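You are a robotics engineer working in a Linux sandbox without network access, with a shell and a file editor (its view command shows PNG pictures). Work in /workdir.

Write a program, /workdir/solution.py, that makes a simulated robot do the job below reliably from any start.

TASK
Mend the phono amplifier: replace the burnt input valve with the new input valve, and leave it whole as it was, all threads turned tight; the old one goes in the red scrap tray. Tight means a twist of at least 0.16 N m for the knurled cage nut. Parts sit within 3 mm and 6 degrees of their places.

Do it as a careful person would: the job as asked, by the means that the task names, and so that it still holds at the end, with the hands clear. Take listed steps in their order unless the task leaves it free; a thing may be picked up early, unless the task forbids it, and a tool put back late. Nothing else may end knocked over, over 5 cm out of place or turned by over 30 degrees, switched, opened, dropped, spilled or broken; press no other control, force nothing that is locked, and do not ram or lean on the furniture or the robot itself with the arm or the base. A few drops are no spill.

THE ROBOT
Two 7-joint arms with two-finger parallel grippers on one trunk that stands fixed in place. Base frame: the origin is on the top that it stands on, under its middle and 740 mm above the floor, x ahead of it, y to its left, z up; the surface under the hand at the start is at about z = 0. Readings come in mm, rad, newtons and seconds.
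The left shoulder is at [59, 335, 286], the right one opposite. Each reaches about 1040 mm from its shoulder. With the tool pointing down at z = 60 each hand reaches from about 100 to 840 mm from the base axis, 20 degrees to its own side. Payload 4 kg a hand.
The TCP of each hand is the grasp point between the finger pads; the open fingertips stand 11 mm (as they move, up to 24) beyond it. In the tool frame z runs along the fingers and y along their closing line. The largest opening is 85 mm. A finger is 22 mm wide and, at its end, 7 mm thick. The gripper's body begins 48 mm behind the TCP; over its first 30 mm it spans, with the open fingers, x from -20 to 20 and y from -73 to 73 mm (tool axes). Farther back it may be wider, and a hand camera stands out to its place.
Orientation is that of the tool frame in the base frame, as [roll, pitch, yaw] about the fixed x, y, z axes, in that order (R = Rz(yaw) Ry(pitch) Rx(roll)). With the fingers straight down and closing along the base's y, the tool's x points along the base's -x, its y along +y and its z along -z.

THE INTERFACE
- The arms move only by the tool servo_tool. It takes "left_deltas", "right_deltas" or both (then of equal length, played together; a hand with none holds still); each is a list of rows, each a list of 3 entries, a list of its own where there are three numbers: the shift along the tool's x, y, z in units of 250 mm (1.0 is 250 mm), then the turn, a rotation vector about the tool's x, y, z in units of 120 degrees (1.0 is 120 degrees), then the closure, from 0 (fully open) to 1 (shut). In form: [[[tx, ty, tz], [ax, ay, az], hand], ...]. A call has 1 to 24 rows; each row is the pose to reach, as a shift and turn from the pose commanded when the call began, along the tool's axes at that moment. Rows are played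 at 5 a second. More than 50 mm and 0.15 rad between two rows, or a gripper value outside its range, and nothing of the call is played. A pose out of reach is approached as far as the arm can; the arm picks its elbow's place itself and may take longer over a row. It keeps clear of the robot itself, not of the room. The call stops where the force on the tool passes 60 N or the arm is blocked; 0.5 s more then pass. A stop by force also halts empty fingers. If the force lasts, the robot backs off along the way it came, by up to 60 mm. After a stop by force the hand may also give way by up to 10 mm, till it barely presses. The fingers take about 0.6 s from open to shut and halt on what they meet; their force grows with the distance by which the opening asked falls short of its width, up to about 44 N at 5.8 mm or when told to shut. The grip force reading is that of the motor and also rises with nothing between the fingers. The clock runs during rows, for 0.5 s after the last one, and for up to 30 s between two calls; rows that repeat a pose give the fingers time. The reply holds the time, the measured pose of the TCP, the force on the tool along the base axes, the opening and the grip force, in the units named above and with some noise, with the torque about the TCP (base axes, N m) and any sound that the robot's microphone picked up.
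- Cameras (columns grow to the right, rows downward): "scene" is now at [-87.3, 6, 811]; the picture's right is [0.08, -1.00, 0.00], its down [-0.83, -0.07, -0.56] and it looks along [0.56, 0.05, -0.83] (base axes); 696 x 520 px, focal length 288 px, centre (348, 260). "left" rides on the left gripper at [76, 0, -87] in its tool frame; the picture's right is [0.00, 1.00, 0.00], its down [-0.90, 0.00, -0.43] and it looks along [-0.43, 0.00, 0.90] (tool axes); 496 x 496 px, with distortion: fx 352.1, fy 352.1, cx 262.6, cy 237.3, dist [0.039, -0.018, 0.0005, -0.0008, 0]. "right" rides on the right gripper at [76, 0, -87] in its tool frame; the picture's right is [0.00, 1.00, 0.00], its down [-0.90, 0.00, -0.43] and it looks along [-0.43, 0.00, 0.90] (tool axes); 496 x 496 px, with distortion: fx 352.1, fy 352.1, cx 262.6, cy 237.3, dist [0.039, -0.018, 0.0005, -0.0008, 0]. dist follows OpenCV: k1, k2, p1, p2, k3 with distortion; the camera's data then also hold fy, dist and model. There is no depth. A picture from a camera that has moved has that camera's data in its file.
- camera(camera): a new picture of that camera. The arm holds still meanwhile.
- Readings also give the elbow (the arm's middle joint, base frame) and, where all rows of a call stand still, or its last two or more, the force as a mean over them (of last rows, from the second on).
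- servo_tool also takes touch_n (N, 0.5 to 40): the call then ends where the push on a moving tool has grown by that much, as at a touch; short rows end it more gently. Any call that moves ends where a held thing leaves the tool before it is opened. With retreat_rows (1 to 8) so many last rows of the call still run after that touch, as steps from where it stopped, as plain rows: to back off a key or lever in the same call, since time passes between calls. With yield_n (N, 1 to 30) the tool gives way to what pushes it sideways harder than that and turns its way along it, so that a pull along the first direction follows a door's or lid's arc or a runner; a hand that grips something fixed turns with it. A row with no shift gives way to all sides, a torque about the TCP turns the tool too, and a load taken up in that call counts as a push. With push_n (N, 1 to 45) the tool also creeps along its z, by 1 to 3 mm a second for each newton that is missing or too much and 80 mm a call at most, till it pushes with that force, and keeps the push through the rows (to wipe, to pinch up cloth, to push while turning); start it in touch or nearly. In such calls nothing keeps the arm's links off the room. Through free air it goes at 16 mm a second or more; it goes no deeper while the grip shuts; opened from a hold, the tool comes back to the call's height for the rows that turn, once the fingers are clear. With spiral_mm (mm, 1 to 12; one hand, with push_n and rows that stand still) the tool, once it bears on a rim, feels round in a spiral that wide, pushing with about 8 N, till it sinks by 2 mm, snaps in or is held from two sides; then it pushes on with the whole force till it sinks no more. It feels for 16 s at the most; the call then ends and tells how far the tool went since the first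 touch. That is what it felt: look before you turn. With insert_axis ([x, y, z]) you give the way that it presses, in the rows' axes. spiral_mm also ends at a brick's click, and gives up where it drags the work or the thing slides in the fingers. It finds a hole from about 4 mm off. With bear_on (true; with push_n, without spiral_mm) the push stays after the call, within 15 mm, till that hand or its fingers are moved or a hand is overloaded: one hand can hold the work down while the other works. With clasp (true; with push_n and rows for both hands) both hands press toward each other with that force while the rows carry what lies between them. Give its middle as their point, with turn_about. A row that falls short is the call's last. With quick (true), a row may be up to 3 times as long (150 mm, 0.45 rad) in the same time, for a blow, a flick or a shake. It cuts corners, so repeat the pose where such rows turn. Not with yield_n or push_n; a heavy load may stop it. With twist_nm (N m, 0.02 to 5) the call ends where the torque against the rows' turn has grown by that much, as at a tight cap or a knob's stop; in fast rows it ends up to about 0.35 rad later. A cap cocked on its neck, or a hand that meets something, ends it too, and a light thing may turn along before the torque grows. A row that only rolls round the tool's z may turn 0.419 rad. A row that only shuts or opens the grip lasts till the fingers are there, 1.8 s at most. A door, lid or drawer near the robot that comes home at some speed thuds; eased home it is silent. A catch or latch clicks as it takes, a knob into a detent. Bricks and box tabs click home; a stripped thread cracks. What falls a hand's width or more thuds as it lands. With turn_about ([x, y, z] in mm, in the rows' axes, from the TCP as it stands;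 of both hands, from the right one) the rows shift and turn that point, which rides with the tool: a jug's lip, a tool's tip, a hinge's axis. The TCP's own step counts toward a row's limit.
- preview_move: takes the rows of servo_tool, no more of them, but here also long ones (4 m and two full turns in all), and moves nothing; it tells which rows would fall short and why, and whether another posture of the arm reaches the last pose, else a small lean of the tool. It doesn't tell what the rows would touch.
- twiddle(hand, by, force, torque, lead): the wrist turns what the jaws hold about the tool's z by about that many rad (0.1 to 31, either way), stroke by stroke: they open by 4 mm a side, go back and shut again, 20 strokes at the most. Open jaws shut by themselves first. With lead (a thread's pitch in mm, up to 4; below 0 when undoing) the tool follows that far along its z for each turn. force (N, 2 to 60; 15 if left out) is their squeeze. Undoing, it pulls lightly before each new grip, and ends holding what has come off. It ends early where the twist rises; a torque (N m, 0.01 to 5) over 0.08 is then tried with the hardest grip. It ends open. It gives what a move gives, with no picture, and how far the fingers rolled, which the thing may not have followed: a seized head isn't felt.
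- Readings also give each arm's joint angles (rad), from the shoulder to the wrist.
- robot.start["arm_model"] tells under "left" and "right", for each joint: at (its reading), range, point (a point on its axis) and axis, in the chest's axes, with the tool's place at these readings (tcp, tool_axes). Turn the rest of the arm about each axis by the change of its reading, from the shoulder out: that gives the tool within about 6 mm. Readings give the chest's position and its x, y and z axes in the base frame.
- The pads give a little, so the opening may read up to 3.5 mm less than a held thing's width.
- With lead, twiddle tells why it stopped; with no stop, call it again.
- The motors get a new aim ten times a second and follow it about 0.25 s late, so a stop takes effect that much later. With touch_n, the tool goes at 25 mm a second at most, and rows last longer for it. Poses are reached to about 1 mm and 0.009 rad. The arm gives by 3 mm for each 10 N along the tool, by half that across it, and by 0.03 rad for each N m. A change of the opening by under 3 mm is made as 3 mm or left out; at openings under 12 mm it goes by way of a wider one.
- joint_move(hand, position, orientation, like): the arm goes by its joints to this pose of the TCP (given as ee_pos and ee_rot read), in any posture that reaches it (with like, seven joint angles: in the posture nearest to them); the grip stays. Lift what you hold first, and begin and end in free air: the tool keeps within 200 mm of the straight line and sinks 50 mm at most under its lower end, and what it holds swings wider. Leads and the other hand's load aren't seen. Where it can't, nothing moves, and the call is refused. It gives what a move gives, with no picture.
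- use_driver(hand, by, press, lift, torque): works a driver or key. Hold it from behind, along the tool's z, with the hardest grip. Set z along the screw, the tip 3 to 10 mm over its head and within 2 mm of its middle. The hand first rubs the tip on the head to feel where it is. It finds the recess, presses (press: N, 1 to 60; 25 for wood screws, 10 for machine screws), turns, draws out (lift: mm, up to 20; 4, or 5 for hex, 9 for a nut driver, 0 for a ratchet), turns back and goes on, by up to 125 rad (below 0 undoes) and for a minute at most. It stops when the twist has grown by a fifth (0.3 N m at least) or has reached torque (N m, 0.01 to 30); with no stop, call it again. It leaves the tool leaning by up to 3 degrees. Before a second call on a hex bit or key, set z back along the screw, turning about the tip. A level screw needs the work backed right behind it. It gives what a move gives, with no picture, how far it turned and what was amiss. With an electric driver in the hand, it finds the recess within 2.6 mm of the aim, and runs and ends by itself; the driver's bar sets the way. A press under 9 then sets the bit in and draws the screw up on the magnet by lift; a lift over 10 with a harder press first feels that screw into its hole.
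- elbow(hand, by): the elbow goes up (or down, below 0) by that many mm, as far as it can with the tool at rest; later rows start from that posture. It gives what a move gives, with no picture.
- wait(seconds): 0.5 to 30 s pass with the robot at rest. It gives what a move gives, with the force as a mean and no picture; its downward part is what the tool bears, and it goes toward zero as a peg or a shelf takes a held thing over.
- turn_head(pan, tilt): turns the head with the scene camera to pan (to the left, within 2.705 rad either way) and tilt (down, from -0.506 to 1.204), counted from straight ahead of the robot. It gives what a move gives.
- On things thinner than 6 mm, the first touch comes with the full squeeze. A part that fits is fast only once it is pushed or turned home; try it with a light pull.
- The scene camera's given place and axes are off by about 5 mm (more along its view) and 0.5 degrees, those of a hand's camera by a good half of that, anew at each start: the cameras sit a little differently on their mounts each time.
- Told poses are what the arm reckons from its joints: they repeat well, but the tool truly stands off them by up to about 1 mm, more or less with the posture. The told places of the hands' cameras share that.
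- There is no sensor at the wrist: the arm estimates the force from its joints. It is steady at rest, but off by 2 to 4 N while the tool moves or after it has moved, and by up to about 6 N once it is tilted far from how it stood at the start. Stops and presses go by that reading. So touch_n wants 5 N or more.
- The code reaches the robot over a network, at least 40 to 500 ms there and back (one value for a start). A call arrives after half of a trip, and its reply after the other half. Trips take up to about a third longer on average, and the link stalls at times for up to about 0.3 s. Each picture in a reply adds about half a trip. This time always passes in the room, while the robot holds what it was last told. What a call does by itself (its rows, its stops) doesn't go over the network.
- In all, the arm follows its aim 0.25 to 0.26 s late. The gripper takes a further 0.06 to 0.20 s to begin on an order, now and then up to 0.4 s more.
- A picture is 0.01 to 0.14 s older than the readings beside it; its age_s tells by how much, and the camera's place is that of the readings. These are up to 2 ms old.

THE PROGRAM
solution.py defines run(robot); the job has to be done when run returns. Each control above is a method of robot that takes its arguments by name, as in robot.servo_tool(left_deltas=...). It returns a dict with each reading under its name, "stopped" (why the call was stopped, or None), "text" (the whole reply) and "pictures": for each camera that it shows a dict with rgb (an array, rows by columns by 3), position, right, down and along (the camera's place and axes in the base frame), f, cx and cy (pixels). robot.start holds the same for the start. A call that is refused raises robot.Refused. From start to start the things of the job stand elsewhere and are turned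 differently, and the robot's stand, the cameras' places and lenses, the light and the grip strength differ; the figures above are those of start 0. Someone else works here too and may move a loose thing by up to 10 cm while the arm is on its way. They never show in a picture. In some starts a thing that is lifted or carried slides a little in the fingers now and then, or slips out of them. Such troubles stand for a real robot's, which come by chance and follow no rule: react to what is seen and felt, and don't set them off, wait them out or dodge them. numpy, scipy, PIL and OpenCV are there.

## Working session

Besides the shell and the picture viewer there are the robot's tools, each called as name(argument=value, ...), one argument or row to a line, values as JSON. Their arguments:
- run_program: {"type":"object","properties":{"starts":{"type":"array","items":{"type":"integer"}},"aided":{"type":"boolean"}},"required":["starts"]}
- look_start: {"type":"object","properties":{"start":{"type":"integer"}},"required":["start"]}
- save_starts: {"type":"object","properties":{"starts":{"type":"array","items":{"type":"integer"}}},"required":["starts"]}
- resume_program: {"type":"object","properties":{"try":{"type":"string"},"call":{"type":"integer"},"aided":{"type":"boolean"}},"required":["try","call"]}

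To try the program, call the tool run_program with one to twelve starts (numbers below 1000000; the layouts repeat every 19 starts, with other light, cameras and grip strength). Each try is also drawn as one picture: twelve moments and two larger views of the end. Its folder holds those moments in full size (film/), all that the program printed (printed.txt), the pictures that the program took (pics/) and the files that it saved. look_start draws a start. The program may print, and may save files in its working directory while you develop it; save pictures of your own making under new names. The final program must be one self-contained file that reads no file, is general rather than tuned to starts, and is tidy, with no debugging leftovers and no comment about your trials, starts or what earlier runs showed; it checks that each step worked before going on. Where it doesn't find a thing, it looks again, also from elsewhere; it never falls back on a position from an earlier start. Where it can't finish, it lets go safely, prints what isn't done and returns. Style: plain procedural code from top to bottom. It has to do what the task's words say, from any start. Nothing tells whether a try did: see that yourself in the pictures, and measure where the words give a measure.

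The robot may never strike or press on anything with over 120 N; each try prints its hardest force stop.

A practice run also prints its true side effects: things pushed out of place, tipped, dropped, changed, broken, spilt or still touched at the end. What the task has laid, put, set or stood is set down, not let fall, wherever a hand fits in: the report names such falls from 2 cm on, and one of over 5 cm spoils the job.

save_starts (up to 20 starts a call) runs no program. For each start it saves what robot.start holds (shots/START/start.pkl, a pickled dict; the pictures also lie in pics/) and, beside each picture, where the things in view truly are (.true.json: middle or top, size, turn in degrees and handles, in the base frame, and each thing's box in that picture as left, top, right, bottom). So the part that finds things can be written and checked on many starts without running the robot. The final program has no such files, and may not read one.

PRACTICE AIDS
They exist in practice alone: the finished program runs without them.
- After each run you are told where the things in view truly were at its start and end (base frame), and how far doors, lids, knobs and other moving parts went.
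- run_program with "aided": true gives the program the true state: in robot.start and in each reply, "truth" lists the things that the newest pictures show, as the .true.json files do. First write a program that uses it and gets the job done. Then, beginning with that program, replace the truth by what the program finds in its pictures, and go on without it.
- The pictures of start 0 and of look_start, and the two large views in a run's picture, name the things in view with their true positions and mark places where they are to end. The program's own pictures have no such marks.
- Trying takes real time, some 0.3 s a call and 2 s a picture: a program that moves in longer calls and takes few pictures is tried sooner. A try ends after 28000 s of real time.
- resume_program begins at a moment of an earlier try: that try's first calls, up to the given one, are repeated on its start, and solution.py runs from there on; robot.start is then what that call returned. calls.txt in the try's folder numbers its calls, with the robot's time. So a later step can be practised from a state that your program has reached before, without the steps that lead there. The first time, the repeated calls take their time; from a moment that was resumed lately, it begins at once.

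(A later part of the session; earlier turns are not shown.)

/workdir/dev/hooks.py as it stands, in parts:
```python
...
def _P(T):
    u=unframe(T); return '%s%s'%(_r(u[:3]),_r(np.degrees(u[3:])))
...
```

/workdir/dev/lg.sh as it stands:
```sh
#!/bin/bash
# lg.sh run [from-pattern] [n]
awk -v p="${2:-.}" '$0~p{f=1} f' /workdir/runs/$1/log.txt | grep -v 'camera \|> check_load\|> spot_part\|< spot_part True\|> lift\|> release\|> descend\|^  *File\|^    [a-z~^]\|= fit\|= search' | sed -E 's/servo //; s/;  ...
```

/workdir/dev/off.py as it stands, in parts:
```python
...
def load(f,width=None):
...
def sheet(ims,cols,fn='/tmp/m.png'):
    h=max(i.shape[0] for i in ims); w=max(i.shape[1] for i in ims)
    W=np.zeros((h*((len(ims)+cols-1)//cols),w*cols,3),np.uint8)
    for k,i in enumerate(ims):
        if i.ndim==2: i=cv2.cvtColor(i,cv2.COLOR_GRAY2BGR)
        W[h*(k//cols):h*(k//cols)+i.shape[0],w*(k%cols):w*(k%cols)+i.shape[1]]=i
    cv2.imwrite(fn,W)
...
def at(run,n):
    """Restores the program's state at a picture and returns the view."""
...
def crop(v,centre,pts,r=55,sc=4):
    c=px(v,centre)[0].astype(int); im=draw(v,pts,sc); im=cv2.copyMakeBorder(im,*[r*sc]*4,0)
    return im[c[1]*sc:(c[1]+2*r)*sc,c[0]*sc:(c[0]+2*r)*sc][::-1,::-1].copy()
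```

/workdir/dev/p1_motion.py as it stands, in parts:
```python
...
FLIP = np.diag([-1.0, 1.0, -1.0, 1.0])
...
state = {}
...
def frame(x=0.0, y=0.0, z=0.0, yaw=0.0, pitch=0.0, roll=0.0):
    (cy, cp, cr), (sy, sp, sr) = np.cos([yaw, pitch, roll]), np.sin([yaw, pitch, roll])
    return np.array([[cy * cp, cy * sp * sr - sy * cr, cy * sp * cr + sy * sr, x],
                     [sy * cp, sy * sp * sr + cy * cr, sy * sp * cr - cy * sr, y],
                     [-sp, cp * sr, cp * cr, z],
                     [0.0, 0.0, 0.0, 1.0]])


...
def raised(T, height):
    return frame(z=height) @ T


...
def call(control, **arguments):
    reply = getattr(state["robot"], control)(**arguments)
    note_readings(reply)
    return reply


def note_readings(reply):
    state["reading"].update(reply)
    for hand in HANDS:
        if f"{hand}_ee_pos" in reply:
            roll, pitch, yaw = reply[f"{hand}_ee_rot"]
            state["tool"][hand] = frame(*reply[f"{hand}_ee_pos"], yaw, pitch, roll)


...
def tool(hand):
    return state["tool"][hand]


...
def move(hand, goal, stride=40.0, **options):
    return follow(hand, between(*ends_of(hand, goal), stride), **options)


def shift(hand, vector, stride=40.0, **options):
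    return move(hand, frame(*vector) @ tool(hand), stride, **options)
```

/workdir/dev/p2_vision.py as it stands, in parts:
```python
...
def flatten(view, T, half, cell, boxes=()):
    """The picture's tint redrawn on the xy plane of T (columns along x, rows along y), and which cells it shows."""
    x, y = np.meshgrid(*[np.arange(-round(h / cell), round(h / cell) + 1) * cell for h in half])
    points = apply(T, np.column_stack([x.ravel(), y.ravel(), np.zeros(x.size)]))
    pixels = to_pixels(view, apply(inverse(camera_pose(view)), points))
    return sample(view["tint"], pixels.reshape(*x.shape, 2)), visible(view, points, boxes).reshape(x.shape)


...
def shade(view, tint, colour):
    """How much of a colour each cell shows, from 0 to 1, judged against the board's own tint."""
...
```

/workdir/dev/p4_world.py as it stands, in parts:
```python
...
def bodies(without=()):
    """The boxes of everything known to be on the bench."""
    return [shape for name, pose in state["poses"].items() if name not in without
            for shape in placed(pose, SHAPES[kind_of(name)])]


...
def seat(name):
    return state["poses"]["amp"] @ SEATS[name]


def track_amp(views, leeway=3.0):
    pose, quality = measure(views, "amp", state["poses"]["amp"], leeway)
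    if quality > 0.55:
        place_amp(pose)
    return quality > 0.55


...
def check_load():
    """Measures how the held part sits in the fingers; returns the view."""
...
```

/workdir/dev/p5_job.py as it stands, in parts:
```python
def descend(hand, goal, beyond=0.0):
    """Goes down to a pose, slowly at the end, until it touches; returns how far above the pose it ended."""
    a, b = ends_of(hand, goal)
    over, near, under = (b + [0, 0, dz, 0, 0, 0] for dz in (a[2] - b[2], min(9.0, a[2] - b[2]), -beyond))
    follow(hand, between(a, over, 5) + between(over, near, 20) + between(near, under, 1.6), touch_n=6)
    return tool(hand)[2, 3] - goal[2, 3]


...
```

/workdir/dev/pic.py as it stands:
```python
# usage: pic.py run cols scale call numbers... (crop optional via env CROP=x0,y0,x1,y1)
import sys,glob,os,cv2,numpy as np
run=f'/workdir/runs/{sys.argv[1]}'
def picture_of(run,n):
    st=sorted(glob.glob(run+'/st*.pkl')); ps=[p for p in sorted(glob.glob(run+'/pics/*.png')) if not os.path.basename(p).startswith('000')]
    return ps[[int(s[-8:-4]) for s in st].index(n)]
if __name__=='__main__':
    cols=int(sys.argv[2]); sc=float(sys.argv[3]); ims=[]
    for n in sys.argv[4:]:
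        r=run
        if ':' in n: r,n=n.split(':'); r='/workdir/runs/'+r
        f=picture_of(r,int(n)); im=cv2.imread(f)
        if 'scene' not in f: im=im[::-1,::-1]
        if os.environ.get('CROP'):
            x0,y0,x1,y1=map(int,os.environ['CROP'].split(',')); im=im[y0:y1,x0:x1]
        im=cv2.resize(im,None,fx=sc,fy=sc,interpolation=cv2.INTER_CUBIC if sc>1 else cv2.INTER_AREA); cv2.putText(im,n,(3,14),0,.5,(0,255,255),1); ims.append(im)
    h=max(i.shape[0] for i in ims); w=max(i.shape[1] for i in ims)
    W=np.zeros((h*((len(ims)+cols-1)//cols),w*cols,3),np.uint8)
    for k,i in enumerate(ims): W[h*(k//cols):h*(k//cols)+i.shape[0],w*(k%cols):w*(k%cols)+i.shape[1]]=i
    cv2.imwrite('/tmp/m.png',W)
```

View /tmp/m.png

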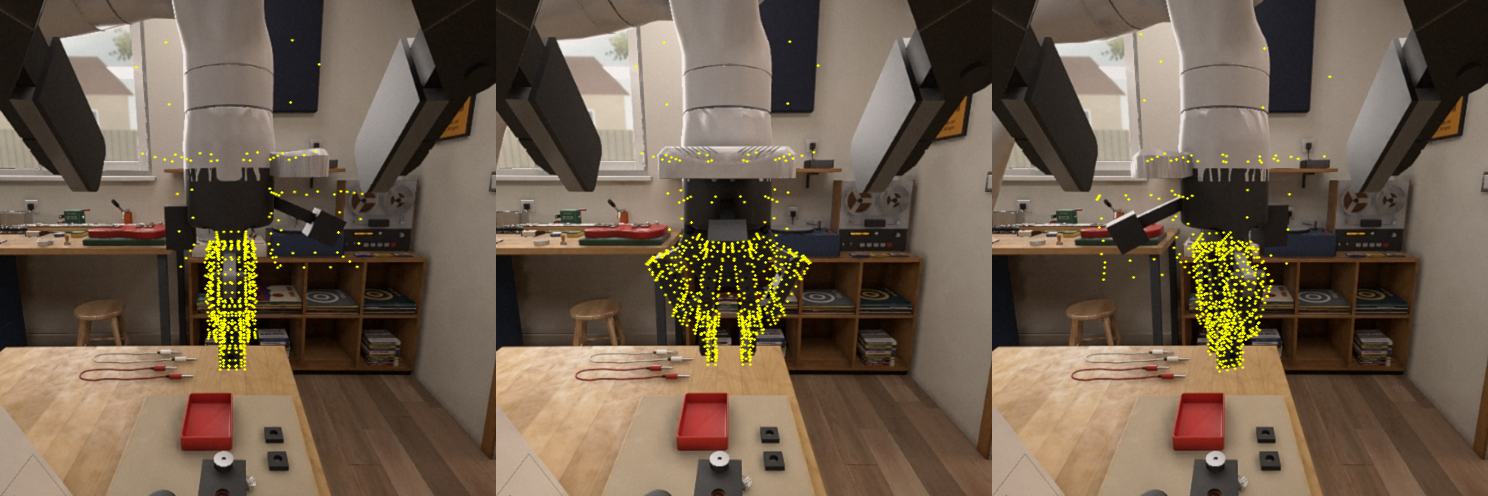

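```bash
cd /workdir/dev; ./lg.sh 015_start1 "> press_home shield" 24 | cut -c1-200; ./lg.sh 015_start1 "> remove shield" 22 | grep "#" | cut -c1-150 | tail -4; CROP=130,90,370,370 python pic.py 015_start1 4 1.45 218 222 224 229 015_start13:206 015_start13:210 015_start13:212 015_start13:233
```

```text
 > press_home shield [445.1,-66.1,120.3][51.3,0.7,-0.4]^
  #220 t568 l 14 {'touch_n': 20.0} [442.9,-69.5,126.5][51,0.4,-0.5] F [-0.8,-0.7,-2.6] Tz 0.0 w 29.6 g 46.2 q [-0.6,0.5,1.1] el43 ["stop 13 touch"]
  #221 t571 l 15 {'touch_n': 32.0} [443.7,-69.4,116.8][51,0.4,-0.6] F [-3.6,2.3,10.8] Tz 0.0 w 29.2 g 45.5 q [-0.6,0.5,1.1] el43 
  = measure shield ([445.7,-66.7,115.4][51.3,0,0],0.34) 
  = measure shield ([445.5,-66.2,119.6][51.3,0,0],0.10) 
  = measure shield ([445.9,-66.7,122.9][51.3,0,0],0.21) 
  = match_seated shield None 
  = sits_home shield False 
  #223 t573 l 3  [444.5,-66.7,122.6][51,0.6,-0.4] F [-2.3,0.3,-2.8] Tz -0.09 w 29.2 g 46.5 q [-0.6,0.5,1.1] el43 
   #225 t574 l 4 {'touch_n': 6} [445.5,-66.9,120.3][51.5,0.8,-0.1] F [-1.2,0.3,-2.8] Tz 0.08 w 29.2 g 46.2 q [-0.6,0.5,1.1] el43 
  < descend -0.02
  #226 t583 l 2 {'push_n': 22,'spiral_mm': 3} [444.6,-64.8,115.4][50.9,1.6,-2.5] F [0.8,-2.2,-2.2] Tz 0.03 w 29.2 g 45.7 q [-0.6,0.5,1.1] el44 ['the left tool went since the first touch: [-0.8,2.5,-1.
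  #227 t585 l 1  [444.7,-64.9,115.3][50.8,1.6,-2.2] F [-1.7,0.8,-2.1] Tz 0.09 w 45.6 g 0.0 q [-0.6,0.5,1.1] el44 
  #228 t586 l 4  [443.1,-60.7,170.9][50.8,1.7,-3] F [-1.5,1.3,-0.8] Tz -0.11 w 45.6 g 0.1 q [-0.6,0.4,1.1] el48 
  = measure amp ([477,-27.3,0.4][51.3,0,0],0.93) 
  = measure shield ([446,-65.9,117.2][51.3,0,0],0.83) 
  = measure shield ([445.8,-66,117.5][51.3,0,0],0.83) 
  = measure shield ([445.8,-66,117.8][51.3,0,0],0.81) 
  = match_seated shield [446,-65.9,117.2][51.3,0,0] 
> refit bar
 > stand_up bar
 = choose_grip bar (left,[0,0,13][0,0,0]^) 
 > pick bar (left,[0,0,13][0,0,0]^)
  > grasp bar left [0,0,13][0,0,0]^
   #163 t460 l 10  [445.4,-66.8,174.2][51,0.3,0.2] F [-1.8,0.5,-2.7] Tz -0.11 w 45.6 g 0.0 q [-0.5,0.4,1.2] el47 
   #165 t463 l 4 {'touch_n': 9} [446.1,-65.9,120.1][51.5,0,-0.2] F [0,0.1,-1.3] Tz 0.05 w 45.6 g 0.0 q [-0.5,0.4,1.1] el44 
   #167 t465 l 1  [446,-65.9,121.1][51.5,0,-0.2] F [-0.2,0.2,-0.7] Tz 0.06 w 29.6 g 45.2 q [-0.5,0.4,1.1] el44 
  #168 t467 l 10  [446.2,-66.7,155.8][51.5,0,-0.2] F [-0.8,0.1,-2.2] Tz -0.08 w 29.6 g 45.1 q [-0.5,0.4,1.2] el46 ['heard: pop']
```

View /tmp/m.png

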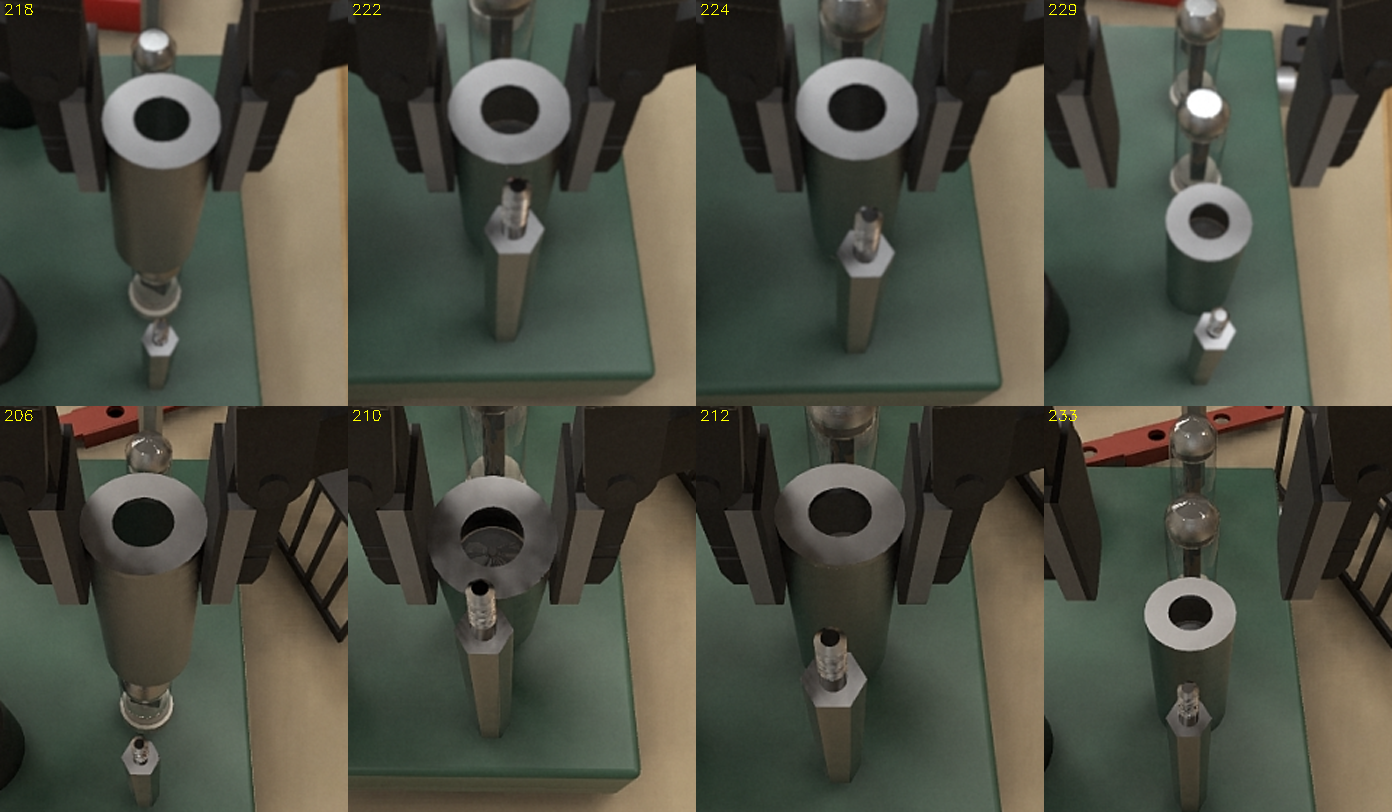

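```bash
cd /workdir/dev; cat > res.py <<'E'
def restore(robot, run, n, start):
    import pickle
    d=pickle.load(open(f'/workdir/runs/{run}/st{n:04d}.pkl','rb')); state.clear(); state.update(d)
    s=pickle.load(open(f'/workdir/shots/{start%19}/start.pkl','rb'))
    if 'arm_model' not in robot.start: robot.start['arm_model']=s['arm_model']
    state.update({'robot':robot,'reading':{},'skins':{}}); note_readings(robot.start); call('wait',seconds=0.5)
    state.setdefault('bare',ndimage.distance_transform_edt(np.pad(np.ones((159,359),bool),1))*2)
E
cat > xb.sh <<'E'
#!/bin/bash
cd /workdir/dev; cat p1_motion.py p2_vision.py p3_models.py p4_world.py p5_job.py res.py $1 hooks.py > ../solution.py
E
chmod +x xb.sh; cat > /tmp/x2.py <<'E'
def run(robot):
    restore(robot,'015_start13',206,13); hand='left'; name='shield'
    view=check_load(); track_amp([view],1.5)
    goal=seat(name)@state['held']['grip']; print('goal',_P(goal@FLIP))
    descend(hand,raised(goal,13))
    for dy in (0,-1.2,1.2,-2.4,2.4):
        row=[]
        for dx in (0,-1.2,1.2,-2.4,2.4):
            g=frame(dx,dy)@goal
            move(hand,raised(g,12),5); e1=(tool(hand)-raised(g,12))[:3,3]
            h=descend(hand,g,1); e=(tool(hand)-goal)[:3,3]
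            row.append('%.1f|%.1f,%.1f:%.1f'%(np.hypot(*e1[:2]),e[0],e[1],h)+('S' if 'snap' in state['reading']['text'] else ''))
            shift(hand,(0,0,12-h),3)
        print(' '.join(row))
    check_load()
E
./xb.sh /tmp/x2.py
```

```text
(no output)
```

resume_program(
  try="015_start13",
  call=206,
  aided=true,
)

```text
start 13: the program ran to its end; ended at 615 s after 79 calls; force stops 0; side effects: ph shield is still touched; picture: runs/017_start13/film.png
truly, at the start (base frame, mm): phono amplifier chassis middle [381.0, -66.0, 74.0], turned 112.0 degrees; valve retainer bar middle [401.0, -58.0, 119.0], turned 112.0 degrees; valve cage middle [401.0, -58.0, 93.0], turned 112.0 degrees; output valve middle [401.0, -58.0, 87.0], turned 112.0 degrees; output valve middle [383.0, -11.0, 87.0], turned 112.0 degrees; new input valve middle [236.0, 103.0, 21.0], turned -4.0 degrees; valve shield middle [420.0, -104.0, 85.0], turned 112.0 degrees; knurled cage nut middle [434.0, -139.0, 134.0], turned 112.0 degrees; knurled cage nut middle [369.0, 24.0, 134.0], turned 112.0 degrees; red scrap tray top [166.0, 180.0, 15.0], turned 135.0 degrees; phono amplifier leaflet middle [183.0, -216.0, 133.0], turned 137.0 degrees; beige work board middle [361.0, 7.0, 10.0], turned 135.0 degrees
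truly, at the end (base frame, mm): phono amplifier chassis middle [380.0, -66.0, 74.0], turned 112.0 degrees; valve retainer bar middle [310.0, 97.0, 17.0], turned -135.0 degrees; valve cage middle [468.0, 57.0, 46.0], turned 134.0 degrees; output valve middle [401.0, -58.0, 87.0], turned 112.0 degrees; output valve middle [382.0, -11.0, 87.0], turned 112.0 degrees; valve shield middle [422.0, -103.0, 97.0], turned 112.0 degrees; knurled cage nut middle [423.0, -215.0, 17.0], turned -89.0 degrees; knurled cage nut middle [224.0, -17.0, 17.0], turned 86.0 degrees; burnt input valve middle [162.0, 185.0, 25.0], turned 47.0 degrees; red scrap tray top [166.0, 180.0, 15.0], turned 135.0 degrees; beige work board middle [361.0, 7.0, 10.0], turned 135.0 degrees; phono amplifier leaflet middle [183.0, -216.0, 133.0], turned 137.0 degrees; scrap tray middle [166.0, 180.0, 25.0], turned 135.0 degrees; band t-shirt middle [537.0, -534.0, 39.0], its own corners (two of the hem, then the upper outer ends) [[511.0, -597.0, 1.0], [513.0, -528.0, 1.0], [618.0, -475.0, 1.0], [580.0, -549.0, 1.0]], the middle of its top edge [564.0, -535.0, 73.0], 15% lying open
goal [421.0, -104.4, 120.8][112.7, 0.2, 0.2]
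1.0|0.6,0.5:7.1 0.9|-1.2,0.6:0.6 1.1|1.1,-0.5:7.1 2.0|-3.3,-0.1:7.2 1.1|1.5,0.0:7.0
1.0|0.9,-1.3:6.9 0.1|-0.8,-2.0:6.7 0.7|1.5,-1.0:6.6 0.2|-2.5,-1.7:7.1 1.1|1.9,-1.6:6.9
1.8|0.3,1.3:7.4 0.7|-1.0,1.2:7.1 0.4|0.8,0.7:7.0 0.5|-1.9,1.2:7.0 1.2|1.8,0.8:6.8
1.7|-0.2,-3.4:6.2 0.6|-1.5,-2.3:7.1 0.3|1.7,-2.2:6.5 0.6|-2.0,-2.4:7.2 1.6|2.5,-2.8:6.6
1.7|-0.3,2.3:7.2 0.9|-1.5,2.5:6.7 0.2|0.5,2.6:6.7 0.6|-2.6,3.1:6.7 1.4|1.6,1.1:6.4
```

```bash
cd /workdir/dev; sed -n '634,665p' ../runs/015_start4/log.txt | grep -v "= fit\|serv" | cut -c1-220; cat > t27.py <<'E'
from off import *
ims=[]
for n in (191,199,201):
    v=at('015_start4',n); T=frame(221,164,25.25,np.radians(182))
    t,s=flatten(v,T,(50,35),.5,bodies()); g=shade(v,t,'grey'); r=shade(v,t,'red')
    ims+= [crop(v,np.array([221,164,25.]),np.array([[0,0,9999.]]),70,2)[:141*2,:201*2],cv2.resize((g*s*255).astype(np.uint8),None,fx=2,fy=2),cv2.resize((r*s*255).astype(np.uint8),None,fx=2,fy=2)]
sheet(ims,3)
E
python t27.py
```

```text
  !! Trouble the burnt valve isn't where it was
> recover
> find_part burnt valve
 > survey 0.00
  #191 camera right
  #193 camera right
  #195 camera right
  #197 camera right
  = measure amp ([463.5, -88.9, 0.2][165.6, -0.0, 0.0],0.94) 
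  = search ((0.82,[220.0, 157.5, 0.0][135.1, -0.0, 0.0])) 
  = measure tray ([218.8, 157.1, 0.2][134.7, -0.0, 0.0],0.97) 
  = measure board ([424.6, -3.8, -0.1][135.2, -0.0, 0.0],0.49) 
  = measure board ([424.6, -3.8, -0.3][135.2, -0.0, 0.0],0.50) 
 = search ((0.46,[312.9, -5.5, 0.0][135.2, -0.0, 0.0]),(0.46,[511.2, -101.1, 0.0][135.2, -0.0, 0.0]),(0.43,[334.2, -23.9, 0.0][135.2, -0.0, 0.0]),(0.41,[367.5, 182.7, 0.0][135.2, -0.0, 0.0])) 
 = search ((0.48,[327.7, -220.5, 0.0][135.2, -0.0, 0.0]),(0.48,[206.3, 162.4, 0.0][177.2, -0.0, 0.0]),(0.47,[347.6, -243.0, 0.0][-50.8, -0.0, 0.0]),(0.32,[191.5, -68.1, 0.0][-50.8, -0.0, 0.0])) cpu1.1
 = search ((0.95,[338.3, 5.9, 0.0][135.2, -0.0, 0.0]),(0.58,[58.2, 50.2, 0.0][135.2, -0.0, 0.0]),(0.52,[567.5, -18.9, 0.0][135.2, -0.0, 0.0]),(0.48,[93.7, 9.3, 0.0][135.2, -0.0, 0.0])) 
 = search ((0.47,[315.0, -210.6, 0.0][141.2, -0.0, 0.0]),(0.43,[315.7, -2.7, 0.0][135.2, -0.0, 0.0]),(0.42,[191.5, -73.8, 0.0][-50.8, -0.0, 0.0]),(0.42,[373.1, 188.4, 0.0][135.2, -0.0, 0.0])) cpu1.1
 #199 camera right
 #201 camera right
 = search ((0.28,[230.3, 165.4, 0.0][0.0, -0.0, 0.0])) 
```

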